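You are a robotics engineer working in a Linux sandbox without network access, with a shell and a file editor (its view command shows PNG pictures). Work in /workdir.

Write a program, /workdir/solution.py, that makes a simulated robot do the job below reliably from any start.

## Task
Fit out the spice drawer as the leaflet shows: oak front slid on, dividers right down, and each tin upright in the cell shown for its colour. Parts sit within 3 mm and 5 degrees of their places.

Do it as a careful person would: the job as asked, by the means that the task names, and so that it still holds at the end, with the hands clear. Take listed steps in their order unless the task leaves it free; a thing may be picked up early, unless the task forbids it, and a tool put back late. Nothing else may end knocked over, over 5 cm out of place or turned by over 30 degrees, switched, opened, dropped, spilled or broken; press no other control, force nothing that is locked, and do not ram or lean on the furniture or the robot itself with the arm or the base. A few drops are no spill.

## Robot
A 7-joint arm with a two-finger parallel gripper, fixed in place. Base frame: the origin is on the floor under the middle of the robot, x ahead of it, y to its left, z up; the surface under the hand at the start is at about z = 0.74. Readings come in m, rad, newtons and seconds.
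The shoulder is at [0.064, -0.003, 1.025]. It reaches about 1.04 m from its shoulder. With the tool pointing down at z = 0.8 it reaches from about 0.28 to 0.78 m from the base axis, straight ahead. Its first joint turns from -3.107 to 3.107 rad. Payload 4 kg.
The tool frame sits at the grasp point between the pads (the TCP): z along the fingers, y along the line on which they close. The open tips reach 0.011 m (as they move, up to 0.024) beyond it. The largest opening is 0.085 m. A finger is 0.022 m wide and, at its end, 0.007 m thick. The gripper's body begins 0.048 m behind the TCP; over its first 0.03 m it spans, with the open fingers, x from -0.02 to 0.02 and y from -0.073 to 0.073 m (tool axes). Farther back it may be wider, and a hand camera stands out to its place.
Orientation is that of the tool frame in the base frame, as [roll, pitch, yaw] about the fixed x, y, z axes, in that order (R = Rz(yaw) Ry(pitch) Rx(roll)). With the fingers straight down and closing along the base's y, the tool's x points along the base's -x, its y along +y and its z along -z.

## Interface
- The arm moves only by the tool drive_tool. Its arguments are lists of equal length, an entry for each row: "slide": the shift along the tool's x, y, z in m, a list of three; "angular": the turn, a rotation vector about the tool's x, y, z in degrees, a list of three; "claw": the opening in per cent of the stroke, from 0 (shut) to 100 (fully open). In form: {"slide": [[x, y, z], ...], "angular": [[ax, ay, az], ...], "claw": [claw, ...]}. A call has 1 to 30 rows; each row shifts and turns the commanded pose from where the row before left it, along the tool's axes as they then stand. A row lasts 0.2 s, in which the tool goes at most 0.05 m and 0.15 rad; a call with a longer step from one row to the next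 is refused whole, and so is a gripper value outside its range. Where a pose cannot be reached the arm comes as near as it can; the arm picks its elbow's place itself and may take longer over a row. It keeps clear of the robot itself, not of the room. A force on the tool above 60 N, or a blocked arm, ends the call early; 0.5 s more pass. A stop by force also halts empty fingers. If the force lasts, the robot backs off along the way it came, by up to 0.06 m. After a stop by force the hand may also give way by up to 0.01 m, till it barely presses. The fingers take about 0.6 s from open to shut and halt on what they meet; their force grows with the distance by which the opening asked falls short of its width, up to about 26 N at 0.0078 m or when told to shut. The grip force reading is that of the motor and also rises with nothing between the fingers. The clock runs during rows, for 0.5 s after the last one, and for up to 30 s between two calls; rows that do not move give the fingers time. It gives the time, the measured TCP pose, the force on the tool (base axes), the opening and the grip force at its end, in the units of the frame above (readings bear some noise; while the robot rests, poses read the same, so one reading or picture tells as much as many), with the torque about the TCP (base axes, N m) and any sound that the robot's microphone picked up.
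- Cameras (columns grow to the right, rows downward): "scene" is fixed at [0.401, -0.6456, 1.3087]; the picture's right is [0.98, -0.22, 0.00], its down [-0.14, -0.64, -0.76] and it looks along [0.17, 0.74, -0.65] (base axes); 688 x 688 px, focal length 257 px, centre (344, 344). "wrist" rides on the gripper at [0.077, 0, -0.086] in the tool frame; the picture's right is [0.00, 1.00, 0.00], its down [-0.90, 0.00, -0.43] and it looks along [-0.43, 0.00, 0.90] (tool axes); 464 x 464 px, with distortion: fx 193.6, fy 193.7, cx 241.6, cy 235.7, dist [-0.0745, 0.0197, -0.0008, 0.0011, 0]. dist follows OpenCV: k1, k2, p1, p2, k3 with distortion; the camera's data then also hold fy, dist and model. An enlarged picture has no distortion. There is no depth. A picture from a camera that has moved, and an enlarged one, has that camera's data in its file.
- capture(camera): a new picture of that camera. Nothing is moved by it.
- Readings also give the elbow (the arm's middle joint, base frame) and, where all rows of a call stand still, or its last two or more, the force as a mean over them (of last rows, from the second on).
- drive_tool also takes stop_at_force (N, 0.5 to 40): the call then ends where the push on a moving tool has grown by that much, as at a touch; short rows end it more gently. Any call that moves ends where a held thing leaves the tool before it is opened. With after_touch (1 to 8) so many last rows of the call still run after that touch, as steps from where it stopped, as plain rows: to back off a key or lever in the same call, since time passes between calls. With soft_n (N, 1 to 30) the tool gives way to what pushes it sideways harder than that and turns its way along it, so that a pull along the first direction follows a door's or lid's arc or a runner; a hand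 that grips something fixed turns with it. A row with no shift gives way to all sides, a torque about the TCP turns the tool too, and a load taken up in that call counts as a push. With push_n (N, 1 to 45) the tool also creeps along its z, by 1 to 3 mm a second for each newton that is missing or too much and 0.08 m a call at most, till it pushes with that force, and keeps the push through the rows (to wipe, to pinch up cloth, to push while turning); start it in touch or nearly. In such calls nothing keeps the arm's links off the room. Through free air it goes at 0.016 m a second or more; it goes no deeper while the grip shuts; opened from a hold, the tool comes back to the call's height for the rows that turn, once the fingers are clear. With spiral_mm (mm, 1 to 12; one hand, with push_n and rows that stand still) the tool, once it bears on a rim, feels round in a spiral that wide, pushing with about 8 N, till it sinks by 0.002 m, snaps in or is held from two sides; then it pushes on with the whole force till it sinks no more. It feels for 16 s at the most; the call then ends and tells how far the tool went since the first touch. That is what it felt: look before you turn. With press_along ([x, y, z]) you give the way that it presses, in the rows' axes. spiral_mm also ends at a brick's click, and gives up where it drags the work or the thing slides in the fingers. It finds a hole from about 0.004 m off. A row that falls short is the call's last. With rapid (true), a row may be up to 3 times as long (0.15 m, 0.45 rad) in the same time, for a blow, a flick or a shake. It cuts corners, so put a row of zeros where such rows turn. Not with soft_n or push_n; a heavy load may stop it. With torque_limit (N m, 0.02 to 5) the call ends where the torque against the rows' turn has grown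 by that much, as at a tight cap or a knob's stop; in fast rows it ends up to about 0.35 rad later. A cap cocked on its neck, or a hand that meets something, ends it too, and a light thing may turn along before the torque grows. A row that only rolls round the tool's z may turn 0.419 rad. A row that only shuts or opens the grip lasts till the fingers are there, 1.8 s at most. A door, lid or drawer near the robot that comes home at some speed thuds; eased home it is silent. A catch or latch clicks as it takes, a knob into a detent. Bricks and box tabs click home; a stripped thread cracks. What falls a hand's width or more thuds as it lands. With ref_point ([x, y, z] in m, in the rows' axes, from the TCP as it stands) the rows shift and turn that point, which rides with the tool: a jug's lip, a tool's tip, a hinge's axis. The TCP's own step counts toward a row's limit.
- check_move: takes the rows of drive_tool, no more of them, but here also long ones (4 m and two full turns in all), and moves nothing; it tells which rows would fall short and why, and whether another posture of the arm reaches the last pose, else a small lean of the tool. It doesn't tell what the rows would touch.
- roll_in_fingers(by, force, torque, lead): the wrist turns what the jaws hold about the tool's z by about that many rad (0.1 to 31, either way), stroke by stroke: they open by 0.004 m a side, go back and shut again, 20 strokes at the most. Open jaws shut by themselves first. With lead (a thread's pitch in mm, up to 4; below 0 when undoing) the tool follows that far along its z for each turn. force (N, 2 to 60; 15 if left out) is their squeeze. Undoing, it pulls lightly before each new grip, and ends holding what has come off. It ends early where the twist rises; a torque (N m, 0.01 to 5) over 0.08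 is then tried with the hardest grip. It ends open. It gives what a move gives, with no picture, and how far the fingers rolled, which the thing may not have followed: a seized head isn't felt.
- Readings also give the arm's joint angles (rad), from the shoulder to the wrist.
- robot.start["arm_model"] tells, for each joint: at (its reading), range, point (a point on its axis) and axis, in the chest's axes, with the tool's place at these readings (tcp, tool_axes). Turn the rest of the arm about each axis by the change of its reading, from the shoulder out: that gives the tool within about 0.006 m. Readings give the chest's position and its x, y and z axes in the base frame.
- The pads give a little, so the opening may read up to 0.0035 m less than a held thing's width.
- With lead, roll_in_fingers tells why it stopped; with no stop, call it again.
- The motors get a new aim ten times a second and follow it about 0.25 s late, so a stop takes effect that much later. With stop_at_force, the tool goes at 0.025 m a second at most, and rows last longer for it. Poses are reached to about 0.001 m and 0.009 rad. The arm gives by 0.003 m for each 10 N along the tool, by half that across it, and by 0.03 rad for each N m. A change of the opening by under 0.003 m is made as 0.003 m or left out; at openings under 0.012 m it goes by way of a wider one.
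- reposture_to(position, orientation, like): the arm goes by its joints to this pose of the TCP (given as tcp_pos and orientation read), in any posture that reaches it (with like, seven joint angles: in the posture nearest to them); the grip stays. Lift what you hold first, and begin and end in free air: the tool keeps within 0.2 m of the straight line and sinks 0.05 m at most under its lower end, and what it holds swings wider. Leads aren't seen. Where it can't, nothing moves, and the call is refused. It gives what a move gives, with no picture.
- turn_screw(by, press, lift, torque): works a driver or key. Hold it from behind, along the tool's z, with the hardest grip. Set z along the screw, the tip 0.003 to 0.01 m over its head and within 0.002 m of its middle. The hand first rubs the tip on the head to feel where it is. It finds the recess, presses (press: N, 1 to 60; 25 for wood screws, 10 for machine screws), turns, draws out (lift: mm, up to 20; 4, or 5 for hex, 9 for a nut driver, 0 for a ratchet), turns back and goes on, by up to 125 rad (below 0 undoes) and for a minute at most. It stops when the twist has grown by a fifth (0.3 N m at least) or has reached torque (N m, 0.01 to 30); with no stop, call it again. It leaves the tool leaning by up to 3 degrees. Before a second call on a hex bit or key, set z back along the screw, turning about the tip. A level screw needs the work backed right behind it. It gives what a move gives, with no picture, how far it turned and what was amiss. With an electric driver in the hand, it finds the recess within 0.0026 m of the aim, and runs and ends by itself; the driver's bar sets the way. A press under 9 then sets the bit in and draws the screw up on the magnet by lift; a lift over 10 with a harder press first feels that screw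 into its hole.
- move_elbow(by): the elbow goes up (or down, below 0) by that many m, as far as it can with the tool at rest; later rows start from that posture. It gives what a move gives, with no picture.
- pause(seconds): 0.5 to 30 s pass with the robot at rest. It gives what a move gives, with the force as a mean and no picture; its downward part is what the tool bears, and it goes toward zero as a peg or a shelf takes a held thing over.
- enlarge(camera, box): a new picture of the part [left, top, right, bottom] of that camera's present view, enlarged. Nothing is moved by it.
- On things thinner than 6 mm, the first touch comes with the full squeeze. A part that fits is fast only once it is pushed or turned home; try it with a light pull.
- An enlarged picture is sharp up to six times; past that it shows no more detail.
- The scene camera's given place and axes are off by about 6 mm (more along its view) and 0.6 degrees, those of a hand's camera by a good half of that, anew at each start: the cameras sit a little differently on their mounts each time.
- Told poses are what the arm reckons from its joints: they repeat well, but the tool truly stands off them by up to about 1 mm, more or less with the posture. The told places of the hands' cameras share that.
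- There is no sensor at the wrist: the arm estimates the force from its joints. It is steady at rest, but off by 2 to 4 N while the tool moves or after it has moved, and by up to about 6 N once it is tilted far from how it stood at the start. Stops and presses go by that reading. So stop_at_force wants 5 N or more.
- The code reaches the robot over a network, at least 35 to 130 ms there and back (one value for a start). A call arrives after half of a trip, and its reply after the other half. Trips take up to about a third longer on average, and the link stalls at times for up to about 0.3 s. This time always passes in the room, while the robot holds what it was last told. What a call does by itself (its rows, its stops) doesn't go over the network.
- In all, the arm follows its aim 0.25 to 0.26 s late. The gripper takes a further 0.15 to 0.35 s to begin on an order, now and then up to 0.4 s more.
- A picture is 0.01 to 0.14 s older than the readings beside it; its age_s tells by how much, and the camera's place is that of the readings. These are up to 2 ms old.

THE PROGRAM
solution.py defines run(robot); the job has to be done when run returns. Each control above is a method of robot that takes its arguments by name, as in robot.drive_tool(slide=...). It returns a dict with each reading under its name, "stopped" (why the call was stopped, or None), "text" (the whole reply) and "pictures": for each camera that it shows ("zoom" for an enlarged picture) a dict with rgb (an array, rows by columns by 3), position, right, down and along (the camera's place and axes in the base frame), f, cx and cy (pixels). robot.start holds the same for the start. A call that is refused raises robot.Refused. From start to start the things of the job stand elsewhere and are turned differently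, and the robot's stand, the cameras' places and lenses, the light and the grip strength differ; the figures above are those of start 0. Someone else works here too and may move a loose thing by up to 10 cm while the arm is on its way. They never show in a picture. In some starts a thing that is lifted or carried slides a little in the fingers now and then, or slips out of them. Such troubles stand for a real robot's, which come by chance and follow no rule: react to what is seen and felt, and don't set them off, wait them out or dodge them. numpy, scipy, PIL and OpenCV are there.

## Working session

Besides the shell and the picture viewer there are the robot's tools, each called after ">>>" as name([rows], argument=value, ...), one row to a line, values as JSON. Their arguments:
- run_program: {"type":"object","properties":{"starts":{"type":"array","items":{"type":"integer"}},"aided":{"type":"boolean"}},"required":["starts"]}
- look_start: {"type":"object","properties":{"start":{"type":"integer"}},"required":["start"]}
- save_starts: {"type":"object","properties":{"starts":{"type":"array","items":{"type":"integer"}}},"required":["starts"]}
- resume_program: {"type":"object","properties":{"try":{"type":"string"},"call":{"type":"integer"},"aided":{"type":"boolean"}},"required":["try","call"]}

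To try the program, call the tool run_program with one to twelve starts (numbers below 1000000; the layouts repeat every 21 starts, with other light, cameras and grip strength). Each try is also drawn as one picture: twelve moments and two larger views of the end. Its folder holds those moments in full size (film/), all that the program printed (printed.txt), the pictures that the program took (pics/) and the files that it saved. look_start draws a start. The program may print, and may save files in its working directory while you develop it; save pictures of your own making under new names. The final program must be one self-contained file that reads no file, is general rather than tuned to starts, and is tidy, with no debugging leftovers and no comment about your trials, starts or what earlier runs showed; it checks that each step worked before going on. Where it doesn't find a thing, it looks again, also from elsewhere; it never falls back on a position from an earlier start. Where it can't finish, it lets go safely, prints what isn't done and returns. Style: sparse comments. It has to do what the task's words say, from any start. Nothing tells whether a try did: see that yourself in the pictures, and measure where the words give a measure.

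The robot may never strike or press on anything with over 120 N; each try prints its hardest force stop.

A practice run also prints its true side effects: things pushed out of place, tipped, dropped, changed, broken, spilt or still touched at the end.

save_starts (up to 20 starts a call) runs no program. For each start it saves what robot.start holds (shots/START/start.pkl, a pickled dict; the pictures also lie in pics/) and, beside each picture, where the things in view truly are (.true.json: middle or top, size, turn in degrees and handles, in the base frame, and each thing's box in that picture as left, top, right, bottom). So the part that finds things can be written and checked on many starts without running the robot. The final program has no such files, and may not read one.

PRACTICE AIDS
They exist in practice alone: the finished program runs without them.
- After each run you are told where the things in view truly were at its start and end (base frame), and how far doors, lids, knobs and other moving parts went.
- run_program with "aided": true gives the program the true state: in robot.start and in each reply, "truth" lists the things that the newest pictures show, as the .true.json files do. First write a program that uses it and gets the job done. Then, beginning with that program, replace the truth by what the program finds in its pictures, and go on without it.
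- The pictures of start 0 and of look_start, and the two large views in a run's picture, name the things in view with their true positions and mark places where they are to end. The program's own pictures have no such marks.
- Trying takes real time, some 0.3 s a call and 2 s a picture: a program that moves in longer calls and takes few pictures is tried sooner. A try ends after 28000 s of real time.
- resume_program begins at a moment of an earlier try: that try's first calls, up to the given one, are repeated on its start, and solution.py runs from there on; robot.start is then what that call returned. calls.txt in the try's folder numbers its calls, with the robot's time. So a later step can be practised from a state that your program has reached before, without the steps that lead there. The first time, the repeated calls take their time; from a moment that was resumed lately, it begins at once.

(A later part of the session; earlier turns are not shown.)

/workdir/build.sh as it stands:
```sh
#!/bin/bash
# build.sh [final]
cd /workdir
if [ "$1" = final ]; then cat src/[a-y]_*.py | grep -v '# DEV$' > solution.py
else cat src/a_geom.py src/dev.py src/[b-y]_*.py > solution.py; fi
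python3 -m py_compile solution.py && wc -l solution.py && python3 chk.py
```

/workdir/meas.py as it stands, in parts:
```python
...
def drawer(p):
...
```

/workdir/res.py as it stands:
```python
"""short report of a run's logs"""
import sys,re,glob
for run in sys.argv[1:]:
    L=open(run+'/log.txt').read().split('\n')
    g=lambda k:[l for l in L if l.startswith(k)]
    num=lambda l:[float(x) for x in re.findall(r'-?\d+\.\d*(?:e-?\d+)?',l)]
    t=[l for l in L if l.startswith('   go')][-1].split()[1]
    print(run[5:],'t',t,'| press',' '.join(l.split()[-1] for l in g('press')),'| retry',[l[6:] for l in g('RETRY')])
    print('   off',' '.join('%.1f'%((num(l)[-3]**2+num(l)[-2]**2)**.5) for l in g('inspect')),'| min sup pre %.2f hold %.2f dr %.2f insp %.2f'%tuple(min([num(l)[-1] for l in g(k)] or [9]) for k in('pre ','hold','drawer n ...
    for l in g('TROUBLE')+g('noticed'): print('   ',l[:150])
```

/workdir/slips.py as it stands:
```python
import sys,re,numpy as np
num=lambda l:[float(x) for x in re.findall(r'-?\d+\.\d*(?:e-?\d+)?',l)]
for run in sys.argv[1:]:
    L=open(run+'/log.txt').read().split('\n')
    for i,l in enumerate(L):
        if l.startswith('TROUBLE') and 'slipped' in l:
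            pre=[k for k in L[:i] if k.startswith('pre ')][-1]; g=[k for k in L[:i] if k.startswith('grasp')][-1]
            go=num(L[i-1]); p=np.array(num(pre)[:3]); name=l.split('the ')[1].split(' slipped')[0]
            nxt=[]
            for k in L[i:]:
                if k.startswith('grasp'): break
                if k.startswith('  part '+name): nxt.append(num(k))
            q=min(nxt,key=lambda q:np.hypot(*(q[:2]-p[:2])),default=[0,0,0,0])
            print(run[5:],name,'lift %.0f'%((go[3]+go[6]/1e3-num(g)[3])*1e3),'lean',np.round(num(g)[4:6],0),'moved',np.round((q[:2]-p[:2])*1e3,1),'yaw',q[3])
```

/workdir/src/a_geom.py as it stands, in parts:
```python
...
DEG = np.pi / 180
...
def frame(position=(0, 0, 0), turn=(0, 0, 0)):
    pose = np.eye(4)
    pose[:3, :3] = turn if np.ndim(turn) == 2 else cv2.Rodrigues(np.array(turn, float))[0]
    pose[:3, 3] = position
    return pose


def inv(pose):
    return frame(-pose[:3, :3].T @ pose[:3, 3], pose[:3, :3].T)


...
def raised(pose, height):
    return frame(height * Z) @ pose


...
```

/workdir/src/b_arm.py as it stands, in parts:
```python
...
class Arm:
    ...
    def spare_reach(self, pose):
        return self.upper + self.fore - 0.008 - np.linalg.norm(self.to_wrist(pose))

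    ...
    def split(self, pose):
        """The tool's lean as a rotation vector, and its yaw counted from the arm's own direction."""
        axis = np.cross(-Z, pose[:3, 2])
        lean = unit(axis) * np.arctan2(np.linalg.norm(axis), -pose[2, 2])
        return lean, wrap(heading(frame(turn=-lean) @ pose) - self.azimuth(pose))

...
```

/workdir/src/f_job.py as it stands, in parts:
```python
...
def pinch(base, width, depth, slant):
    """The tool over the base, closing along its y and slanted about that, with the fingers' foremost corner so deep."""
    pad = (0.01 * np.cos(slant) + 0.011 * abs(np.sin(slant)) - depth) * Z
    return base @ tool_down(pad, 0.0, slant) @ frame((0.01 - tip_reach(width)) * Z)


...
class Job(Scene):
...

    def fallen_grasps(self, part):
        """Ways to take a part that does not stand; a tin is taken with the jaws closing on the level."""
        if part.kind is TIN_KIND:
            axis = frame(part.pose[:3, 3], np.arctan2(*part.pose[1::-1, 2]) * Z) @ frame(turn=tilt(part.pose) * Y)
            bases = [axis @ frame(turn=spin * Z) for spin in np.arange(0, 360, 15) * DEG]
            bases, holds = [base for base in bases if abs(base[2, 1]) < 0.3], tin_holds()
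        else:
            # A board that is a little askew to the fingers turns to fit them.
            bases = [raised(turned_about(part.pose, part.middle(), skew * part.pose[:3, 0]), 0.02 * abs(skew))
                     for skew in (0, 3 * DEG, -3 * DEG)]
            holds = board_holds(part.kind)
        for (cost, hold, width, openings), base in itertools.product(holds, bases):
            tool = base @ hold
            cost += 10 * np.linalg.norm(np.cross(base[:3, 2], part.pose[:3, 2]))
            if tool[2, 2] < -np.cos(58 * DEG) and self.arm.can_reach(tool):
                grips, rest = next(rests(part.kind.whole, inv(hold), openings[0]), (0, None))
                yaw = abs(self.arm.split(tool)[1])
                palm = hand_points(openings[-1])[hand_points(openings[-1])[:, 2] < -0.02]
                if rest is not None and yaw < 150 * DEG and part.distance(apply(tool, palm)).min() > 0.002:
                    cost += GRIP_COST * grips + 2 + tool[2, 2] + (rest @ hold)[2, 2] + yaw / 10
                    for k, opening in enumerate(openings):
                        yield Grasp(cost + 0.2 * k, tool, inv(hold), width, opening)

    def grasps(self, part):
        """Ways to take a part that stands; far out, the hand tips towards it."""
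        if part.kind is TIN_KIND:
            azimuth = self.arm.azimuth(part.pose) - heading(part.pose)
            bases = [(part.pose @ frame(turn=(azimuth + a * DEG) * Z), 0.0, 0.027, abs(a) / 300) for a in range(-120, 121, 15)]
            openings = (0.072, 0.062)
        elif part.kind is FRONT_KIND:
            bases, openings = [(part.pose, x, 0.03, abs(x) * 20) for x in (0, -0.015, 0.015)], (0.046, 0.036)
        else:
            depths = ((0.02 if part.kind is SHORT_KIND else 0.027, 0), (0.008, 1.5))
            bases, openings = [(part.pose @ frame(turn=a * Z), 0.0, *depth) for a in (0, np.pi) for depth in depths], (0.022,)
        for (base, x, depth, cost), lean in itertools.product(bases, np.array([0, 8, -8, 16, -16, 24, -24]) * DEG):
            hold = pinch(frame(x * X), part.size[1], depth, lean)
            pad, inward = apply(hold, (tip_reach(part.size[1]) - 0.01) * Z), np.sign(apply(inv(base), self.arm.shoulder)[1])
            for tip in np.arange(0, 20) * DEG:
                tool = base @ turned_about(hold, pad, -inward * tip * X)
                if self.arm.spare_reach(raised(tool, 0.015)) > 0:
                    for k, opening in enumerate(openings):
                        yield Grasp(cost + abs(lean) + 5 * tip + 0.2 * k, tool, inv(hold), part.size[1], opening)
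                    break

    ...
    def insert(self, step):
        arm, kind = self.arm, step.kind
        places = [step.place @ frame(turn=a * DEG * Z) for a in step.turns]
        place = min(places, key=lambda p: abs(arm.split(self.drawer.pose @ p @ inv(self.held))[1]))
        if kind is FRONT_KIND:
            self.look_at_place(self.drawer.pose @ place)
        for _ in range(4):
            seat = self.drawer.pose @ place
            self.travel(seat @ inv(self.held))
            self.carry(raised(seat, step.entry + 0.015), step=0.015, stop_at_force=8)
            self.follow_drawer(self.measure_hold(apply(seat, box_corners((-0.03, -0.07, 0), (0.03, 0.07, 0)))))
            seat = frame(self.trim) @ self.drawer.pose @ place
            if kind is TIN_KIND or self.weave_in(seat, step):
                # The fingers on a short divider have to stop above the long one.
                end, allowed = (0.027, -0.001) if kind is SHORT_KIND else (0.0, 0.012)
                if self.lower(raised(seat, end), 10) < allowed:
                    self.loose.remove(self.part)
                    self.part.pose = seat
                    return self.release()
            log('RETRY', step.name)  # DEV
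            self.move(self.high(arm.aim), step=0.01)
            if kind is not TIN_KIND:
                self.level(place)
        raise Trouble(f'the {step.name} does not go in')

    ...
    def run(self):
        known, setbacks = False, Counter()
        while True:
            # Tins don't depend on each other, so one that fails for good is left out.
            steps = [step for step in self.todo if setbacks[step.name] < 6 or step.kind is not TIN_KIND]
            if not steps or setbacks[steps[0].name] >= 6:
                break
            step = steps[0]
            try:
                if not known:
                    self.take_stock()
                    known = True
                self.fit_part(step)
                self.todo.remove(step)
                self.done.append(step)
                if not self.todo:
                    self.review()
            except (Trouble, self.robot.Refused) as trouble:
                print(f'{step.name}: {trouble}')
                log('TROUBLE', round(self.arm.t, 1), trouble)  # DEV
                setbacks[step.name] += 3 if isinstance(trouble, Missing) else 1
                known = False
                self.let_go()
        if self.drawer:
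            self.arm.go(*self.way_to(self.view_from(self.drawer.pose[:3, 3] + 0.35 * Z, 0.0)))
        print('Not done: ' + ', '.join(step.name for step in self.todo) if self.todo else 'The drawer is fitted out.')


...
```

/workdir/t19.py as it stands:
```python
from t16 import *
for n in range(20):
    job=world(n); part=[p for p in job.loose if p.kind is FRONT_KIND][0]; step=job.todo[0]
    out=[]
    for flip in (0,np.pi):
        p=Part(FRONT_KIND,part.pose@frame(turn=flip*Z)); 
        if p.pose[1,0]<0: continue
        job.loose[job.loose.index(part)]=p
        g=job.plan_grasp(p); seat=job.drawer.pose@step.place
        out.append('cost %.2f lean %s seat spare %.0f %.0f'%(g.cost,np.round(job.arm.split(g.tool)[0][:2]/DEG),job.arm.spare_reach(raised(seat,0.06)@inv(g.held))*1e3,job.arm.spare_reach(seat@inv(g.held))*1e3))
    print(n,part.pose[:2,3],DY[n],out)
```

>>> run_program(starts=[0], aided=true)

```text
start 0: the program ran to its end; ended at 138 s after 21 calls; force stops 0; side effects: none; picture: runs/027_start0/film.png
truly, at the start (base frame, m): oak drawer front middle [0.751, -0.314, 0.786], turned 14.0 degrees; long divider middle [0.785, -0.006, 0.767], turned -85.0 degrees; short divider middle [0.715, -0.088, 0.767], turned -85.0 degrees; short divider middle [0.703, 0.063, 0.767], turned -85.0 degrees; short divider middle [0.753, -0.085, 0.767], turned -85.0 degrees; short divider middle [0.741, 0.066, 0.767], turned -85.0 degrees; cinnamon tin middle [0.505, 0.166, 0.782], turned -154.0 degrees; paprika tin middle [0.388, 0.165, 0.782], turned 8.0 degrees; turmeric tin middle [0.42, -0.275, 0.782], turned -114.0 degrees; thyme tin middle [0.71, 0.175, 0.782], turned -78.0 degrees; cloves tin middle [0.566, 0.255, 0.782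], turned 50.0 degrees; ginger tin middle [0.635, -0.302, 0.782], turned 130.0 degrees; poppy seeds tin middle [0.746, 0.271, 0.782], turned -94.0 degrees; mace tin middle [0.594, 0.148, 0.782], turned -100.0 degrees; nutmeg tin middle [0.597, -0.395, 0.782], turned -82.0 degrees; juniper tin middle [0.528, -0.283, 0.782], turned -68.0 degrees
truly, at the end (base frame, m): oak drawer front middle [0.751, -0.314, 0.786], turned 14.0 degrees; long divider middle [0.785, -0.006, 0.767], turned -85.0 degrees; short divider middle [0.715, -0.088, 0.767], turned -85.0 degrees; short divider middle [0.703, 0.063, 0.767], turned -85.0 degrees; short divider middle [0.753, -0.085, 0.767], turned -85.0 degrees; short divider middle [0.741, 0.066, 0.767], turned -85.0 degrees; cinnamon tin middle [0.505, 0.166, 0.782], turned -154.0 degrees; paprika tin middle [0.388, 0.165, 0.782], turned 8.0 degrees; turmeric tin middle [0.42, -0.275, 0.782], turned -114.0 degrees; thyme tin middle [0.71, 0.175, 0.782], turned -78.0 degrees; cloves tin middle [0.566, 0.255, 0.782], turned 50.0 degrees; ginger tin middle [0.635, -0.302, 0.782], turned 130.0 degrees; poppy seeds tin middle [0.746, 0.271, 0.782], turned -94.0 degrees; mace tin middle [0.594, 0.148, 0.782], turned -100.0 degrees; nutmeg tin middle [0.597, -0.395, 0.782], turned -82.0 degrees; juniper tin middle [0.528, -0.283, 0.782], turned -68.0 degrees
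0.12 [-179.97 -179.97 -179.97]
0.12 [-179.97 -179.97 -179.97]
0.42 [-179.97  179.51  178.99]
0.42 [178.99 178.53 178.53]
1.3199999999999998 [176.99 176.01 174.58]
1.3199999999999998 [173.61 172.   171.09]
1.6199999999999999 [169.6  168.11 166.62]
```

```bash
cd /workdir && python3 - <<'EOF'
def sub(f,a,b):
    s=open(f).read(); assert s.count(a)==1,(f,a,s.count(a)); open(f,'w').write(s.replace(a,b))
E,F,B='src/e_parts.py','src/f_job.py','src/b_arm.py'
sub(F,'''    def fallen_grasps(self, part):
''','''    def best_place(self, step, held):
        """Of the step's places, the handiest for a part that is held that way, after how far it lies out of reach."""
        ways = []
        for angle in step.turns:
            place = step.place @ frame(turn=angle * DEG * Z)
            tool = raised(self.drawer.pose @ place, step.entry + 0.015) @ inv(held)
            ways.append((max(-self.arm.spare_reach(tool), 0), abs(self.arm.split(tool)[1]), place))
        return min(ways, key=lambda way: 100 * way[0] + way[1])[::2]

    def fallen_grasps(self, part):
''')
sub(F,'''        for (base, x, depth, cost), lean in itertools.product(bases, np.array([0, 8, -8, 16, -16, 24, -24]) * DEG):
            hold = pinch(frame(x * X), part.size[1], depth, lean)
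''','''        step = next(step for step in self.todo if step.kind is part.kind)
        for (base, x, depth, cost), lean in itertools.product(bases, np.array([0, 8, -8, 16, -16, 24, -24]) * DEG):
            hold = pinch(frame(x * X), part.size[1], depth, lean)
            cost += 200 * self.best_place(step, inv(hold))[0]
''')
sub(F,'''        places = [step.place @ frame(turn=a * DEG * Z) for a in step.turns]
        place = min(places, key=lambda p: abs(arm.split(self.drawer.pose @ p @ inv(self.held))[1]))
''','''        place = self.best_place(step, self.held)[1]
''')
EOF
python3 t19.py
```

```text
0 [ 0.751 -0.314] -0.060000000000000005 ['cost 0.28 lean [-16.  -4.] seat spare 68 80']
1 [ 0.721 -0.293] -0.01 ['cost 0.14 lean [ 7. -5.] seat spare 203 219']
2 [ 0.775 -0.306] -0.060000000000000005 ['cost 0.42 lean [-24.  -4.] seat spare 33 43']
3 [ 0.753 -0.296] -0.01 ['cost 0.14 lean [-6. -5.] seat spare 122 136']
4 [ 0.739 -0.37 ] -0.11 ['cost 0.93 lean [-10.  -6.] seat spare 86 99']
5 [ 0.757 -0.377] -0.11 ['cost 1.22 lean [-24.  -4.] seat spare 15 25']
6 [ 0.795 -0.246] -0.01 ['cost 0.93 lean [-8. -9.] seat spare 122 136']
7 [ 0.698 -0.365] -0.11 ['cost 0.14 lean [-8. -2.] seat spare 86 99']
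8 [ 0.705 -0.363] -0.11 ['cost 0.28 lean [-16.   3.] seat spare 49 61']
9 [ 0.729 -0.35 ] -0.060000000000000005 ['cost 0.61 lean [-2. -7.] seat spare 145 160']
10 [ 0.711 -0.399] -0.11 ['cost 0.42 lean [-24.   3.] seat spare 15 25']
11 [ 0.736 -0.18 ] 0.09000000000000001 ['cost 0.00 lean [-0. -0.] seat spare 186 202']
12 [ 0.704 -0.428] -0.16000000000000003 ['cost 0.54 lean [-16.  -2.] seat spare 27 39']
13 [ 0.755 -0.444] -0.11 ['cost 1.71 lean [-13. -15.] seat spare 86 99']
14 [ 0.757 -0.281] -0.060000000000000005 ['cost 0.64 lean [-24.   1.] seat spare 33 43']
15 [ 0.747 -0.422] -0.21000000000000002 ['cost 1.24 lean [-17.  -8.] seat spare 2 13']
16 [ 0.738 -0.427] -0.21000000000000002 ['cost 0.54 lean [-13. -10.] seat spare 3 14']
17 [ 0.788 -0.27 ] -0.01 ['cost 0.42 lean [-23.  -5.] seat spare 47 58']
18 [ 0.764 -0.351] -0.11 ['cost 1.10 lean [-10.  -9.] seat spare 86 99']
19 [ 0.721 -0.31 ] -0.01 ['cost 0.23 lean [-8.  0.] seat spare 122 136']
```

```bash
cd /workdir && python3 - <<'EOF'
def sub(f,a,b):
    s=open(f).read(); assert s.count(a)==1,(f,a,s.count(a)); open(f,'w').write(s.replace(a,b))
F='src/f_job.py'
sub(F,'''            except (Trouble, self.robot.Refused) as trouble:
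''','''            except Exception as trouble:
                if not isinstance(trouble, Trouble): import traceback; print(traceback.format_exc())  # DEV
''')
EOF
./build.sh
```

```text
1578 solution.py
unused: []
```

>>> run_program(starts=[57,58,75,59,60,61,56,74])

```text
start 57: the program ran to its end; ended at 689 s after 374 calls; force stops 0; side effects: none; picture: runs/028_start57/film.png
truly, at the start (base frame, m): oak drawer front middle [0.747, -0.422, 0.786], turned -8.0 degrees; long divider middle [0.754, -0.177, 0.767], turned -84.0 degrees; short divider middle [0.686, -0.26, 0.767], turned -84.0 degrees; short divider middle [0.671, -0.109, 0.767], turned -84.0 degrees; short divider middle [0.724, -0.256, 0.767], turned -84.0 degrees; short divider middle [0.708, -0.105, 0.767], turned -84.0 degrees; cinnamon tin middle [0.626, 0.149, 0.782], turned -103.0 degrees; paprika tin middle [0.436, 0.009, 0.782], turned -111.0 degrees; turmeric tin middle [0.505, -0.549, 0.782], turned -101.0 degrees; thyme tin middle [0.72, 0.02, 0.782], turned -81.0 degrees; cloves tin middle [0.546, 0.017, 0.782], turned -56.0 degrees; ginger tin middle [0.619, -0.46, 0.782], turned -145.0 degrees; poppy seeds tin middle [0.719, 0.113, 0.782], turned -132.0 degrees; mace tin middle [0.643, 0.029, 0.782], turned -70.0 degrees; nutmeg tin middle [0.66, -0.555, 0.782], turned -81.0 degrees; juniper tin middle [0.452, -0.473, 0.782], turned -82.0 degrees
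truly, at the end (base frame, m): oak drawer front middle [0.567, -0.373, 0.787], turned -90.0 degrees; long divider middle [0.568, -0.206, 0.769], turned 90.0 degrees; short divider middle [0.568, -0.236, 0.769], turned 180.0 degrees; short divider middle [0.568, -0.297, 0.769], turned 180.0 degrees; short divider middle [0.568, -0.176, 0.769], turned 180.0 degrees; short divider middle [0.568, -0.116, 0.769], turned 180.0 degrees; cinnamon tin middle [0.599, -0.086, 0.789], turned -163.0 degrees; paprika tin middle [0.599, -0.146, 0.789], turned -158.0 degrees; turmeric tin middle [0.598, -0.206, 0.789], turned -95.0 degrees; thyme tin middle [0.597, -0.266, 0.789], turned -127.0 degrees; cloves tin middle [0.598, -0.326, 0.789], turned -107.0 degrees; ginger tin middle [0.539, -0.087, 0.789], turned -151.0 degrees; poppy seeds tin middle [0.539, -0.146, 0.789], turned 173.0 degrees; mace tin middle [0.538, -0.206, 0.789], turned -118.0 degrees; nutmeg tin middle [0.537, -0.265, 0.789], turned -84.0 degrees; juniper tin middle [0.537, -0.326, 0.789], turned -77.0 degrees
cloves tin: the tin is no longer where it was
The drawer is fitted out.

start 58: the program ran to its end; ended at 642 s after 352 calls; force stops 0; side effects: none; picture: runs/028_start58/film.png
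truly, at the start (base frame, m): oak drawer front middle [0.738, -0.427, 0.786], turned 29.0 degrees; long divider middle [0.769, -0.154, 0.767], turned -83.0 degrees; short divider middle [0.703, -0.239, 0.767], turned -83.0 degrees; short divider middle [0.684, -0.089, 0.767], turned -83.0 degrees; short divider middle [0.741, -0.235, 0.767], turned -83.0 degrees; short divider middle [0.722, -0.084, 0.767], turned -83.0 degrees; cinnamon tin middle [0.614, 0.117, 0.782], turned -103.0 degrees; paprika tin middle [0.469, 0.026, 0.782], turned -105.0 degrees; turmeric tin middle [0.466, -0.557, 0.782], turned -118.0 degrees; thyme tin middle [0.686, 0.025, 0.782], turned -82.0 degrees; cloves tin middle [0.472, 0.103, 0.782], turned -63.0 degrees; ginger tin middle [0.637, -0.445, 0.782], turned -127.0 degrees; poppy seeds tin middle [0.714, 0.111, 0.782], turned -103.0 degrees; mace tin middle [0.611, -0.009, 0.782], turned -88.0 degrees; nutmeg tin middle [0.546, -0.577, 0.782], turned 175.0 degrees; juniper tin middle [0.514, -0.436, 0.782], turned -17.0 degrees
truly, at the end (base frame, m): oak drawer front middle [0.568, -0.378, 0.787], turned -90.0 degrees; long divider middle [0.568, -0.211, 0.769], turned 90.0 degrees; short divider middle [0.568, -0.301, 0.769], turned 180.0 degrees; short divider middle [0.569, -0.121, 0.769], turned 180.0 degrees; short divider middle [0.568, -0.241, 0.769], turned 180.0 degrees; short divider middle [0.569, -0.181, 0.769], turned 180.0 degrees; cinnamon tin middle [0.599, -0.093, 0.789], turned -160.0 degrees; paprika tin middle [0.599, -0.151, 0.789], turned 177.0 degrees; turmeric tin middle [0.599, -0.211, 0.789], turned -109.0 degrees; thyme tin middle [0.598, -0.272, 0.789], turned -130.0 degrees; cloves tin middle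 [0.598, -0.332, 0.789], turned -123.0 degrees; ginger tin middle [0.539, -0.091, 0.789], turned -119.0 degrees; poppy seeds tin middle [0.537, -0.151, 0.789], turned -157.0 degrees; mace tin middle [0.538, -0.211, 0.789], turned 168.0 degrees; nutmeg tin middle [0.538, -0.27, 0.789], turned 180.0 degrees; juniper tin middle [0.538, -0.331, 0.789], turned 12.0 degrees
The drawer is fitted out.

start 75: the program ran to its end; ended at 675 s after 369 calls; force stops 0; side effects: none; picture: runs/028_start75/film.png
truly, at the start (base frame, m): oak drawer front middle [0.704, -0.427, 0.786], turned -3.0 degrees; long divider middle [0.779, -0.141, 0.767], turned -83.0 degrees; short divider middle [0.713, -0.225, 0.767], turned -83.0 degrees; short divider middle [0.695, -0.074, 0.767], turned -83.0 degrees; short divider middle [0.751, -0.221, 0.767], turned -83.0 degrees; short divider middle [0.732, -0.07, 0.767], turned -83.0 degrees; cinnamon tin middle [0.488, 0.058, 0.782], turned -96.0 degrees; paprika tin middle [0.425, -0.026, 0.782], turned -81.0 degrees; turmeric tin middle [0.517, -0.543, 0.782], turned -107.0 degrees; thyme tin middle [0.686, 0.069, 0.782], turned -65.0 degrees; cloves tin middle [0.599, 0.18, 0.782], turned -89.0 degrees; ginger tin middle [0.641, -0.369, 0.782], turned -170.0 degrees; poppy seeds tin middle [0.753, 0.145, 0.782], turned 99.0 degrees; mace tin middle [0.608, 0.085, 0.782], turned -90.0 degrees; nutmeg tin middle [0.572, -0.451, 0.782], turned -69.0 degrees; juniper tin middle [0.463, -0.417, 0.782], turned -54.0 degrees
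truly, at the end (base frame, m): oak drawer front middle [0.567, -0.326, 0.787], turned -90.0 degrees; long divider middle [0.567, -0.158, 0.769], turned 90.0 degrees; short divider middle [0.567, -0.069, 0.769], turned 180.0 degrees; short divider middle [0.567, -0.189, 0.769], turned 180.0 degrees; short divider middle [0.567, -0.249, 0.769], turned -180.0 degrees; short divider middle [0.567, -0.128, 0.769], turned 180.0 degrees; cinnamon tin middle [0.597, -0.039, 0.789], turned -149.0 degrees; paprika tin middle [0.597, -0.098, 0.789], turned -122.0 degrees; turmeric tin middle [0.597, -0.157, 0.789], turned -102.0 degrees; thyme tin middle [0.596, -0.218, 0.789], turned -116.0 degrees; cloves tin middle [0.597, -0.278, 0.789], turned -152.0 degrees; ginger tin middle [0.536, -0.038, 0.789], turned -152.0 degrees; poppy seeds tin middle [0.537, -0.097, 0.789], turned 43.0 degrees; mace tin middle [0.537, -0.159, 0.789], turned -144.0 degrees; nutmeg tin middle [0.536, -0.219, 0.789], turned -72.0 degrees; juniper tin middle [0.537, -0.278, 0.789], turned -53.0 degrees
The drawer is fitted out.

start 59: the program ran to its end; ended at 1296 s after 666 calls; force stops 0; side effects: sl globe5 was pushed out of place; picture: runs/028_start59/film.png
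truly, at the start (base frame, m): oak drawer front middle [0.788, -0.27, 0.786], turned 13.0 degrees; long divider middle [0.748, 0.019, 0.767], turned -87.0 degrees; short divider middle [0.676, -0.061, 0.767], turned -87.0 degrees; short divider middle [0.668, 0.091, 0.767], turned -87.0 degrees; short divider middle [0.714, -0.059, 0.767], turned -87.0 degrees; short divider middle [0.706, 0.093, 0.767], turned -87.0 degrees; cinnamon tin middle [0.611, 0.341, 0.782], turned -94.0 degrees; paprika tin middle [0.432, 0.162, 0.782], turned -107.0 degrees; turmeric tin middle [0.524, -0.385, 0.782], turned -91.0 degrees; thyme tin middle [0.674, 0.239, 0.782], turned -85.0 degrees; cloves tin middle [0.447, 0.283, 0.782], turned -65.0 degrees; ginger tin middle [0.695, -0.244, 0.782], turned -114.0 degrees; poppy seeds tin middle [0.717, 0.319, 0.782], turned -141.0 degrees; mace tin middle [0.608, 0.235, 0.782], turned -90.0 degrees; nutmeg tin middle [0.679, -0.328, 0.782], turned -101.0 degrees; juniper tin middle [0.606, -0.249, 0.782], turned -44.0 degrees
truly, at the end (base frame, m): oak drawer front middle [0.564, -0.172, 0.787], turned -90.0 degrees; long divider middle [0.564, -0.005, 0.769], turned 90.0 degrees; short divider middle [0.564, 0.024, 0.769], turned 180.0 degrees; short divider middle [0.564, -0.095, 0.769], turned -180.0 degrees; short divider middle [0.564, -0.035, 0.769], turned -180.0 degrees; short divider middle [0.564, 0.085, 0.769], turned 180.0 degrees; cinnamon tin middle [0.593, 0.114, 0.789], turned -81.0 degrees; paprika tin middle [0.594, 0.055, 0.789], turned -89.0 degrees; turmeric tin middle [0.593, -0.004, 0.789], turned -90.0 degrees; thyme tin middle [0.594, -0.065, 0.789], turned -151.0 degrees; cloves tin middle [0.594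, -0.124, 0.789], turned -146.0 degrees; ginger tin middle [0.534, 0.115, 0.789], turned -48.0 degrees; poppy seeds tin middle [0.533, 0.054, 0.789], turned -135.0 degrees; mace tin middle [0.534, -0.005, 0.789], turned -158.0 degrees; nutmeg tin middle [0.534, -0.065, 0.789], turned -119.0 degrees; juniper tin middle [0.533, -0.125, 0.789], turned -65.0 degrees
short divider 4: the short divider slipped out of the fingers
turmeric tin: the tin is no longer where it was
poppy seed tin: the tin slipped out of the fingers
poppy seed tin: the arm did not get where it was sent
poppy seed tin: something is in the way of the tin
The drawer is fitted out.

start 60: the program ran to its end; ended at 1080 s after 496 calls; force stops 0; side effects: none; picture: runs/028_start60/film.png
truly, at the start (base frame, m): oak drawer front middle [0.764, -0.351, 0.786], turned -11.0 degrees; long divider middle [0.787, -0.088, 0.767], turned -96.0 degrees; short divider middle [0.703, -0.156, 0.767], turned -96.0 degrees; short divider middle [0.719, -0.005, 0.767], turned -96.0 degrees; short divider middle [0.741, -0.16, 0.767], turned -96.0 degrees; short divider middle [0.757, -0.008, 0.767], turned -96.0 degrees; cinnamon tin middle [0.62, 0.241, 0.782], turned -112.0 degrees; paprika tin middle [0.521, 0.114, 0.782], turned -87.0 degrees; turmeric tin middle [0.53, -0.419, 0.782], turned -95.0 degrees; thyme tin middle [0.687, 0.159, 0.782], turned -76.0 degrees; cloves tin middle [0.47, 0.229, 0.782], turned -85.0 degrees; ginger tin middle [0.666, -0.355, 0.782], turned -50.0 degrees; poppy seeds tin middle [0.756, 0.249, 0.782], turned 3.0 degrees; mace tin middle [0.61, 0.104, 0.782], turned -93.0 degrees; nutmeg tin middle [0.55, -0.332, 0.782], turned -54.0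 degrees; juniper tin middle [0.422, -0.328, 0.782], turned 141.0 degrees
truly, at the end (base frame, m): oak drawer front middle [0.566, -0.281, 0.787], turned -90.0 degrees; long divider middle [0.567, -0.113, 0.769], turned 90.0 degrees; short divider middle [0.567, -0.023, 0.769], turned 180.0 degrees; short divider middle [0.567, -0.203, 0.769], turned 180.0 degrees; short divider middle [0.566, -0.083, 0.769], turned 180.0 degrees; short divider middle [0.567, -0.143, 0.769], turned 180.0 degrees; cinnamon tin middle [0.598, 0.006, 0.789], turned -90.0 degrees; paprika tin middle [0.597, -0.054, 0.789], turned -146.0 degrees; turmeric tin middle [0.596, -0.113, 0.789], turned -98.0 degrees; thyme tin middle [0.596, -0.173, 0.789], turned -136.0 degrees; cloves tin middle [0.596, -0.234, 0.789], turned -160.0 degrees; ginger tin middle [0.537, 0.006, 0.789], turned 36.0 degrees; poppy seeds tin middle [0.535, -0.053, 0.789], turned -57.0 degrees; mace tin middle [0.536, -0.113, 0.789], turned -149.0 degrees; nutmeg tin middle [0.536, -0.174, 0.789], turned -19.0 degrees; juniper tin middle [0.536, -0.234, 0.789], turned 139.0 degrees
oak front: the oak front slipped out of the fingers
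The drawer is fitted out.

start 61: the program ran to its end; ended at 631 s after 351 calls; force stops 0; side effects: none; picture: runs/028_start61/film.png
truly, at the start (base frame, m): oak drawer front middle [0.721, -0.31, 0.786], turned -9.0 degrees; long divider middle [0.763, 0.028, 0.767], turned -94.0 degrees; short divider middle [0.682, -0.043, 0.767], turned -94.0 degrees; short divider middle [0.693, 0.109, 0.767], turned -94.0 degrees; short divider middle [0.72, -0.045, 0.767], turned -94.0 degrees; short divider middle [0.73, 0.106, 0.767], turned -94.0 degrees; cinnamon tin middle [0.627, 0.338, 0.782], turned -125.0 degrees; paprika tin middle [0.481, 0.207, 0.782], turned -26.0 degrees; turmeric tin middle [0.415, -0.314, 0.782], turned -71.0 degrees; thyme tin middle [0.69, 0.233, 0.782], turned -84.0 degrees; cloves tin middle [0.473, 0.289, 0.782], turned -37.0 degrees; ginger tin middle [0.635, -0.238, 0.782], turned -109.0 degrees; poppy seeds tin middle [0.789, 0.223, 0.782], turned -93.0 degrees; mace tin middle [0.583, 0.236, 0.782], turned -81.0 degrees; nutmeg tin middle [0.577, -0.371, 0.782], turned -80.0 degrees; juniper tin middle [0.516, -0.239, 0.782], turned -54.0 degrees
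truly, at the end (base frame, m): oak drawer front middle [0.572, -0.18, 0.787], turned -90.0 degrees; long divider middle [0.573, -0.013, 0.769], turned 90.0 degrees; short divider middle [0.573, 0.077, 0.769], turned 180.0 degrees; short divider middle [0.573, 0.017, 0.769], turned 180.0 degrees; short divider middle [0.573, -0.043, 0.769], turned 180.0 degrees; short divider middle [0.573, -0.102, 0.769], turned 180.0 degrees; cinnamon tin middle [0.605, 0.107, 0.789], turned -110.0 degrees; paprika tin middle [0.605, 0.047, 0.789], turned -22.0 degrees; turmeric tin middle [0.603, -0.015, 0.789], turned -75.0 degrees; thyme tin middle [0.604, -0.073, 0.789], turned -149.0 degrees; cloves tin middle [0.602, -0.133, 0.789], turned -118.0 degrees; ginger tin middle [0.543, 0.108, 0.789], turned 3.0 degrees; poppy seeds tin middle [0.543, 0.048, 0.789], turned -65.0 degrees; mace tin middle [0.543, -0.013, 0.789], turned -151.0 degrees; nutmeg tin middle [0.542, -0.073, 0.789], turned -90.0 degrees; juniper tin middle [0.543, -0.133, 0.789], turned -26.0 degrees
The drawer is fitted out.

start 56: the program ran to its end; ended at 680 s after 359 calls; force stops 0; side effects: none; picture: runs/028_start56/film.png
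truly, at the start (base frame, m): oak drawer front middle [0.757, -0.281, 0.786], turned -3.0 degrees; long divider middle [0.768, -0.033, 0.767], turned -85.0 degrees; short divider middle [0.699, -0.115, 0.767], turned -85.0 degrees; short divider middle [0.686, 0.036, 0.767], turned -85.0 degrees; short divider middle [0.737, -0.112, 0.767], turned -85.0 degrees; short divider middle [0.724, 0.039, 0.767], turned -85.0 degrees; cinnamon tin middle [0.541, 0.189, 0.782], turned -108.0 degrees; paprika tin middle [0.394, 0.081, 0.782], turned -70.0 degrees; turmeric tin middle [0.527, -0.413, 0.782], turned -56.0 degrees; thyme tin middle [0.748, 0.188, 0.782], turned -64.0 degrees; cloves tin middle [0.562, 0.294, 0.782], turned -93.0 degrees; ginger tin middle [0.694, -0.265, 0.782], turned -100.0 degrees; poppy seeds tin middle [0.719, 0.304, 0.782], turned -86.0 degrees; mace tin middle [0.657, 0.177, 0.782], turned -110.0 degrees; nutmeg tin middle [0.695, -0.343, 0.782], turned -94.0 degrees; juniper tin middle [0.59, -0.287, 0.782], turned -81.0 degrees
truly, at the end (base frame, m): oak drawer front middle [0.572, -0.225, 0.787], turned -90.0 degrees; long divider middle [0.572, -0.058, 0.769], turned 90.0 degrees; short divider middle [0.571, 0.033, 0.769], turned -180.0 degrees; short divider middle [0.572, -0.148, 0.769], turned -180.0 degrees; short divider middle [0.572, -0.028, 0.769], turned -180.0 degrees; short divider middle [0.572, -0.087, 0.769], turned 180.0 degrees; cinnamon tin middle [0.602, 0.064, 0.789], turned -84.0 degrees; paprika tin middle [0.603, 0.004, 0.789], turned -39.0 degrees; turmeric tin middle [0.603, -0.058, 0.789], turned -59.0 degrees; thyme tin middle [0.602, -0.117, 0.789], turned -125.0 degrees; cloves tin middle [0.603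, -0.178, 0.789], turned -168.0 degrees; ginger tin middle [0.543, 0.063, 0.789], turned -18.0 degrees; poppy seeds tin middle [0.542, 0.003, 0.789], turned -65.0 degrees; mace tin middle [0.542, -0.058, 0.789], turned -171.0 degrees; nutmeg tin middle [0.543, -0.118, 0.789], turned -109.0 degrees; juniper tin middle [0.542, -0.178, 0.789], turned -53.0 degrees
The drawer is fitted out.

start 74: the program ran to its end; ended at 1946 s after 812 calls; force stops 0; side effects: none; picture: runs/028_start74/film.png
truly, at the start (base frame, m): oak drawer front middle [0.736, -0.18, 0.786], turned -29.0 degrees; long divider middle [0.755, 0.119, 0.767], turned -93.0 degrees; short divider middle [0.675, 0.047, 0.767], turned -93.0 degrees; short divider middle [0.683, 0.199, 0.767], turned -93.0 degrees; short divider middle [0.713, 0.045, 0.767], turned -93.0 degrees; short divider middle [0.721, 0.197, 0.767], turned -93.0 degrees; cinnamon tin middle [0.628, 0.447, 0.782], turned -123.0 degrees; paprika tin middle [0.434, 0.32, 0.782], turned -112.0 degrees; turmeric tin middle [0.466, -0.254, 0.782], turned -113.0 degrees; thyme tin middle [0.718, 0.318, 0.782], turned -45.0 degrees; cloves tin middle [0.512, 0.412, 0.782], turned -22.0 degrees; ginger tin middle [0.634, -0.135, 0.782], turned -137.0 degrees; poppy seeds tin middle [0.715, 0.453, 0.782], turned -136.0 degrees; mace tin middle [0.612, 0.287, 0.782], turned -91.0 degrees; nutmeg tin middle [0.588, -0.226, 0.782], turned -47.0 degrees; juniper tin middle [0.435, -0.033, 0.782], turned -20.0 degrees
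truly, at the end (base frame, m): oak drawer front middle [0.567, -0.077, 0.787], turned -90.0 degrees; long divider middle [0.566, 0.09, 0.769], turned -90.0 degrees; short divider middle [0.566, 0.119, 0.769], turned -180.0 degrees; short divider middle [0.566, 0.0, 0.769], turned 180.0 degrees; short divider middle [0.566, 0.06, 0.769], turned -180.0 degrees; short divider middle [0.566, 0.18, 0.769], turned -180.0 degrees; cinnamon tin middle [0.434, -0.355, 0.764], turned -135.0 degrees; paprika tin middle [0.595, 0.15, 0.789], turned -107.0 degrees; turmeric tin middle [0.596, 0.089, 0.789], turned -35.0 degrees; thyme tin middle [0.597, 0.03, 0.789], turned -25.0 degrees; cloves tin middle [0.596, -0.03, 0.789], turned -108.0 degrees; ginger tin middle [0.536, 0.21, 0.789], turned -7.0 degrees; poppy seeds tin middle [0.536, 0.149, 0.789], turned -125.0 degrees; mace tin middle [0.536, 0.09, 0.789], turned -118.0 degrees; nutmeg tin middle [0.536, 0.029, 0.789], turned 22.0 degrees; juniper tin middle [0.537, -0.03, 0.789], turned -59.0 degrees
oak front: the oak front slipped out of the fingers
cinnamon tin: the tin slipped out of the fingers
cinnamon tin: the arm did not get where it was sent
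cinnamon tin: the arm did not get where it was sent
cinnamon tin: the cinnamon tin is not to be found
Not done: cinnamon tin
```

```bash
cd /workdir && python3 res.py runs/028_* | cut -c1-220; python3 slips.py runs/028_*
```

```text
028_start56 t 679.9 | press -0.6 -0.2 -0.3 -0.2 -0.3 0.0 | retry []
   off 0.6 0.2 1.2 0.7 0.6 0.4 0.8 1.4 1.0 1.7 0.5 0.1 1.4 0.6 0.8 1.1 0.6 1.2 1.6 1.1 0.6 0.2 0.7 0.1 0.9 0.9 0.5 | min sup pre 0.49 hold 0.44 dr 0.38 insp 0.40 margin 7.2 closer 0
028_start57 t 688.5 | press -0.4 -0.3 -0.1 -0.1 -0.2 -0.4 | retry []
   off 1.0 0.3 0.3 0.0 0.3 0.1 0.3 0.9 0.2 0.3 0.8 1.4 1.0 0.5 0.7 0.6 0.2 0.6 0.2 0.5 0.5 0.6 1.0 0.5 0.6 0.6 | min sup pre 0.09 hold 0.18 dr 0.43 insp 0.41 margin 5.5 closer 0
    TROUBLE 468.7 the tin is no longer where it was
028_start58 t 642.2 | press -0.8 -0.7 -0.5 -0.5 -0.7 -0.5 | retry []
   off 0.6 0.7 0.1 0.6 0.3 0.8 1.2 0.6 0.8 0.9 0.6 0.8 0.7 0.5 0.7 0.1 1.3 0.7 0.8 1.1 0.5 0.4 0.7 0.4 0.3 0.3 | min sup pre 0.43 hold 0.23 dr 0.40 insp 0.38 margin 9.4 closer 0
028_start59 t 1295.6 | press -0.1 0.2 -0.1 0.2 0.1 0.1 | retry []
   off 1.2 2.7 1.6 1.6 0.3 0.4 1.2 0.1 0.6 0.6 1.1 1.0 0.5 0.6 0.4 0.5 0.7 0.3 0.9 0.9 1.0 0.4 0.3 0.3 0.4 0.0 | min sup pre 0.07 hold 0.32 dr 0.28 insp 0.30 margin 3.3 closer 16
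    TROUBLE 385.9 the short divider slipped out of the fingers
    TROUBLE 575.2 the tin is no longer where it was
    TROUBLE 745.3 the tin slipped out of the fingers
    TROUBLE 871.9 the arm did not get where it was sent
    TROUBLE 948.6 something is in the way of the tin
028_start60 t 1079.6 | press -0.2 0.0 0.3 0.3 0.3 0.2 | retry []
   off 1.1 0.8 0.4 0.3 0.5 0.3 1.0 0.6 0.8 0.2 0.5 0.9 0.8 0.3 0.1 1.2 0.8 1.0 1.1 0.8 1.0 1.3 0.9 0.4 0.3 1.2 | min sup pre 0.55 hold 0.24 dr 0.45 insp 0.45 margin 6.8 closer 3
    TROUBLE 75.5 the oak front slipped out of the fingers
028_start61 t 630.6 | press -0.6 -0.3 -0.2 -0.4 -0.3 -0.4 | retry []
   off 0.2 0.5 0.3 0.6 0.2 0.3 1.4 0.8 1.4 1.0 0.7 0.3 1.2 0.4 1.0 0.6 1.1 0.8 1.4 0.9 0.8 0.3 0.4 0.2 0.8 0.6 | min sup pre 0.48 hold 0.23 dr 0.32 insp 0.42 margin 7.4 closer 0
028_start74 t 1946.4 | press 0.4 0.4 0.6 0.5 0.6 0.6 | retry []
   off 0.8 0.6 1.4 0.3 0.4 0.3 1.2 0.5 0.3 1.4 0.5 1.2 0.5 0.2 0.6 | min sup pre 0.48 hold 0.42 dr 0.33 insp 0.47 margin 0.8 closer 22
    TROUBLE 149.7 the oak front slipped out of the fingers
    TROUBLE 736.2 the tin slipped out of the fingers
    TROUBLE 897.3 the arm did not get where it was sent
    TROUBLE 955.9 the arm did not get where it was sent
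    TROUBLE 1285.9 the cinnamon tin is not to be found
028_start75 t 674.6 | press 0.0 0.4 0.1 0.3 0.3 0.2 | retry []
   off 0.3 0.3 1.4 0.3 0.5 1.5 0.9 0.4 1.2 0.7 0.3 0.3 1.2 0.6 0.3 0.4 1.0 0.7 1.4 0.8 0.1 0.3 1.2 0.6 1.2 0.4 | min sup pre 0.47 hold 0.42 dr 0.35 insp 0.34 margin 5.5 closer 3
028_start59 short divider lift 20 lean [-0. -0.] moved [-10.4  -1. ] yaw 93.8
028_start59 tin lift 112 lean [ 4. -7.] moved [-108.3  -83.9] yaw -0.0
028_start60 oak front lift 77 lean [-10.  -9.] moved [70.7  8.5] yaw 108.3
028_start74 oak front lift 108 lean [-0.  0.] moved [-88.7  46.3] yaw 63.3
028_start74 tin lift 93 lean [ 5. -6.] moved [85.8  6.3] yaw 0.0
```

```bash
cd /workdir && awk '/the tin slipped/{f=1} f' runs/028_start59/log.txt | awk '/^choose mace/{exit} 1' | grep -E -B3 'TROUBLE|^aside' | grep -v -E '^   shot|^==|^--|  part ' | cut -c1-300; echo; awk '/the tin slipped/{f=1} f' runs/028_start59/log.txt | awk '/^choose mace/{exit} 1' | grep -E '^grasp|^aside|^near.*support 0.[3-9]|TROUBLE|  part ' | cut -c1-200
```

```text
TROUBLE 745.3 the tin slipped out of the fingers
   go 828.8 [0.6602 0.4124 0.7753] miss [ 0.219 -0.193  0.303] [0.118 0.121 0.03 ] F [ 0.1  0.7 -0.7] w 0.0477 el 1.12 q [ 1.1  1.3  1.2  0.9 -1.   1.2  1.6]  
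   go 830.1 [0.6602 0.4124 0.7953] miss [ 0.008 -0.22  -0.245] [0.232 0.121 0.03 ] F [-0.2  1.1 -0.3] w 0.0477 el 1.12 q [ 1.1  1.3  1.2  0.9 -1.   1.2  1.6]  
   go 831.7 [0.6602 0.4124 0.8845] miss [ 0.112 -0.385 -0.364] [0.203 0.106 0.026] F [ 1.2  0.  -0.7] w 0.0477 el 1.17 q [ 1.   1.2  1.3  0.8 -1.   1.4  1.5]  
aside [ 0.5068 -0.3062  0.764 ] 90.0 lean (array([ 0.0654,  0.1134, -0.    ]), np.float64(0.08349108224394008))
grasp tin 1.03 [ 0.4732 -0.2881  0.7728] yaw -30 lean [18.928 32.373 -0.   ] 0.048 0.078 pad [ -8.793   0.    -35.253]
   go 864.5 [ 0.5479 -0.3298  1.04  ] miss [-0.193  0.36   0.091] [-0.069 -0.061  0.053] F [ 1.  -0.8  1.1] w 0.0851 el 1.27 q [-0.2  0.9  1.4  0.9 -1.   1.8  0.5]  
   go 871.9 [ 0.5048 -0.3065  0.8755] miss [-1.76  15.924  8.632] [-0.051  1.251 -1.592] F [-0.8 -0.6  1. ] w 0.0784 el 1.18 q [-0.6  1.2 -0.   0.5  0.1  2.1  0.1]  
TROUBLE 871.9 the arm did not get where it was sent
grasp tin 1.13 [ 0.4613 -0.282   0.7728] yaw -30 lean [18.555 32.588 -0.   ] 0.048 0.078 pad [ -8.793   0.    -48.253]
   go 947.9 [ 0.4931 -0.3001  0.8754] miss [-0.13  -0.546  2.128] [-0.013  2.317  0.111] F [ 0.6 -1.4  0.7] w 0.0784 el 1.17 q [-0.6  1.2 -0.2  0.5  0.2  2.1  0. ]  
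   go 948.6 [ 0.4613 -0.282   0.7728] miss [ 31.694 -18.586 104.705] [-0.011  2.318  0.107] F [ 1.  -1.3  0.6] w 0.0784 el 1.17 q [-0.6  1.2 -0.2  0.5  0.2  2.1  0. ]  
TROUBLE 948.6 something is in the way of the tin
   go 1033.8 [ 0.4504 -0.2753  0.7725] miss [ 0.46   0.165 -0.563] [-0.089  0.09   0.136] F [0.6 0.  1. ] w 0.0481 el 1.17 q [-0.6  1.2 -0.1  0.9  0.1  1.7 -0. ]  
   go 1035.2 [ 0.4504 -0.2753  0.7925] miss [0.056 0.463 0.096] [-0.089  0.09   0.136] F [-0.3 -1.1 -0.2] w 0.0481 el 1.19 q [-0.6  1.2 -0.1  0.9  0.1  1.7 -0. ]  
   go 1036.8 [ 0.4505 -0.2752  0.8814] miss [-0.261  0.459  0.218] [0.036 0.079 0.119] F [-0.4  0.8 -0.2] w 0.0481 el 1.23 q [-0.6  1.1 -0.1  0.8  0.1  1.9  0. ]  
aside [ 0.47  -0.32   0.825] 0.0 lean (array([ 0.2372, -0.8851,  0.    ]), np.float64(0.9375632440153066))
   go 1082.9 [ 0.4675 -0.3289  0.8014] miss [ 0.014 -0.112  0.369] [-0.204 -0.015  0.106] F [ 0.7 -0.2  1.6] w 0.0481 el 1.10 q [-1.2  1.4 -0.7  0.7  0.   1.7 -0.9]  
   go 1084.3 [ 0.4675 -0.3289  0.8215] miss [ 0.105 -0.322  0.228] [-0.204  0.043  0.107] F [0.6 0.2 1. ] w 0.0481 el 1.11 q [-1.2  1.4 -0.7  0.7  0.   1.8 -0.9]  
   go 1085.8 [ 0.4675 -0.3289  0.9108] miss [ 0.31  -0.979  0.009] [-0.175  0.037  0.091] F [0.1 0.2 0.4] w 0.0481 el 1.16 q [-1.2  1.3 -0.8  0.7 -0.   1.9 -1. ]  
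aside [ 0.435  -0.3625  0.764 ] 90.0 lean (array([-0.6545,  0.    ,  0.    ]), np.float64(-0.8949308407231005))
   go 1131.6 [ 0.4319 -0.3003  0.7729] miss [0.26  0.196 0.02 ] [0.112 0.16  0.063] F [ 1.1  0.9 -0.7] w 0.0477 el 1.29 q [ 0.2  0.9  0.7  2.1  1.   0.2 -2.3]  
   go 1133.7 [ 0.4319 -0.3003  0.7929] miss [ 0.173  0.182 -0.021] [0.112 0.045 0.063] F [ 1.8 -1.3 -0.6] w 0.0459 el 1.31 q [ 0.1  0.8  0.6  2.1  1.   0.2 -2.2]  
   go 1135.2 [ 0.432  -0.3002  0.8818] miss [-0.063 -0.183  0.159] [ 0.144 -0.142 -0.048] F [ 1.7 -0.5  0. ] w 0.0459 el 1.38 q [ 0.   0.6  0.5  2.   0.8  0.5 -1.9]  
aside [ 0.435 -0.355  0.825] 0.0 lean (array([ 0.8851, -0.2372,  0.    ]), np.float64(-1.0595628092509148))

TROUBLE 745.3 the tin slipped out of the fingers
near tin [0.6641 0.4073 0.7696] 107 96 support 0.34 square 0.46 None
near tin [0.6634 0.4112 0.7633] -73 89 support 0.53 square 0.48 None
  part tin [0.6072 0.2358 0.8252] -0.0 0 mace
  part tin [ 0.6055 -0.2482  0.8251] -0.0 0 juniper
  part tin [ 0.6793 -0.3282  0.825 ] -0.0 0 nutmeg
  part tin [0.652  0.4522 0.764 ] -74.3 90 cloves
grasp tin 5.63 [0.6602 0.4124 0.7746] yaw 104 lean [ -3.281 -16.407   0.   ] 0.048 0.078 pad [-10.988   0.    -40.553]
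aside [ 0.5068 -0.3062  0.764 ] 90.0 lean (array([ 0.0654,  0.1134, -0.    ]), np.float64(0.08349108224394008))
near tin [ 0.467  -0.2844  0.7635] -29 89 support 0.59 square 0.52 None
grasp tin 1.03 [ 0.4732 -0.2881  0.7728] yaw -30 lean [18.928 32.373 -0.   ] 0.048 0.078 pad [ -8.793   0.    -35.253]
TROUBLE 871.9 the arm did not get where it was sent
near tin [ 0.4668 -0.2855  0.764 ] -30 88 support 0.62 square 0.59 None
near tin [ 0.4666 -0.2847  0.763 ] -25 89 support 0.59 square 0.51 None
  part tin [0.6071 0.2362 0.825 ] -0.0 0 mace
  part tin [ 0.6055 -0.2486  0.825 ] -0.0 0 juniper
  part tin [ 0.6792 -0.3272  0.825 ] -0.0 0 nutmeg
  part tin [ 0.5033 -0.3059  0.764 ] -29.9 90 poppy seed
grasp tin 1.13 [ 0.4613 -0.282   0.7728] yaw -30 lean [18.555 32.588 -0.   ] 0.048 0.078 pad [ -8.793   0.    -48.253]
TROUBLE 948.6 something is in the way of the tin
near tin [ 0.4671 -0.2849  0.7627] -30 88 support 0.63 square 0.59 None
near tin [ 0.4667 -0.2847  0.7632] -30 89 support 0.59 square 0.50 None
  part tin [0.6074 0.2358 0.825 ] -0.0 0 mace
  part tin [ 0.6053 -0.2485  0.8251] 0.0 0 juniper
  part tin [ 0.6791 -0.3274  0.8252] -0.0 0 nutmeg
  part tin [ 0.5034 -0.3059  0.764 ] -30.2 90 poppy seed
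grasp tin 1.26 [ 0.4504 -0.2752  0.7728] yaw -30 lean [18.816 32.438 -0.   ] 0.048 0.078 pad [ -8.793   0.    -61.253]
aside [ 0.47  -0.32   0.825] 0.0 lean (array([ 0.2372, -0.8851,  0.    ]), np.float64(0.9375632440153066))
near tin [ 0.4687 -0.3202  0.7832] -165 180 support 0.61 square 0.58 None
grasp tin 6.37 [ 0.4676 -0.3289  0.8017] yaw -98 lean [52.    -7.229  0.   ] 0.048 0.078 pad [ -8.793  -0.    -61.747]
aside [ 0.435  -0.3625  0.764 ] 90.0 lean (array([-0.6545,  0.    ,  0.    ]), np.float64(-0.8949308407231005))
near tin [ 0.4319 -0.3195  0.7635] -70 90 support 0.57 square 0.56 None
grasp tin 1.1 [ 0.4317 -0.3001  0.7728] yaw -89 lean [-37.495  -0.621   0.   ] 0.048 0.078 pad [  8.793   0.    -23.253]
aside [ 0.435 -0.355  0.825] 0.0 lean (array([ 0.8851, -0.2372,  0.    ]), np.float64(-1.0595628092509148))
near tin [ 0.4388 -0.3353  0.7827] 0 0 support 0.64 square 0.62 None
grasp tin 0.0 [ 0.4388 -0.3354  0.8191] yaw -42 lean [ 0.  0. -0.] 0.048 0.072 pad [ 0.     0.    -5.917]
grasp tin 0.0 [ 0.4387 -0.3353  0.8191] yaw -42 lean [ 0.  0. -0.] 0.048 0.072 pad [ 0.     0.    -5.917]
```

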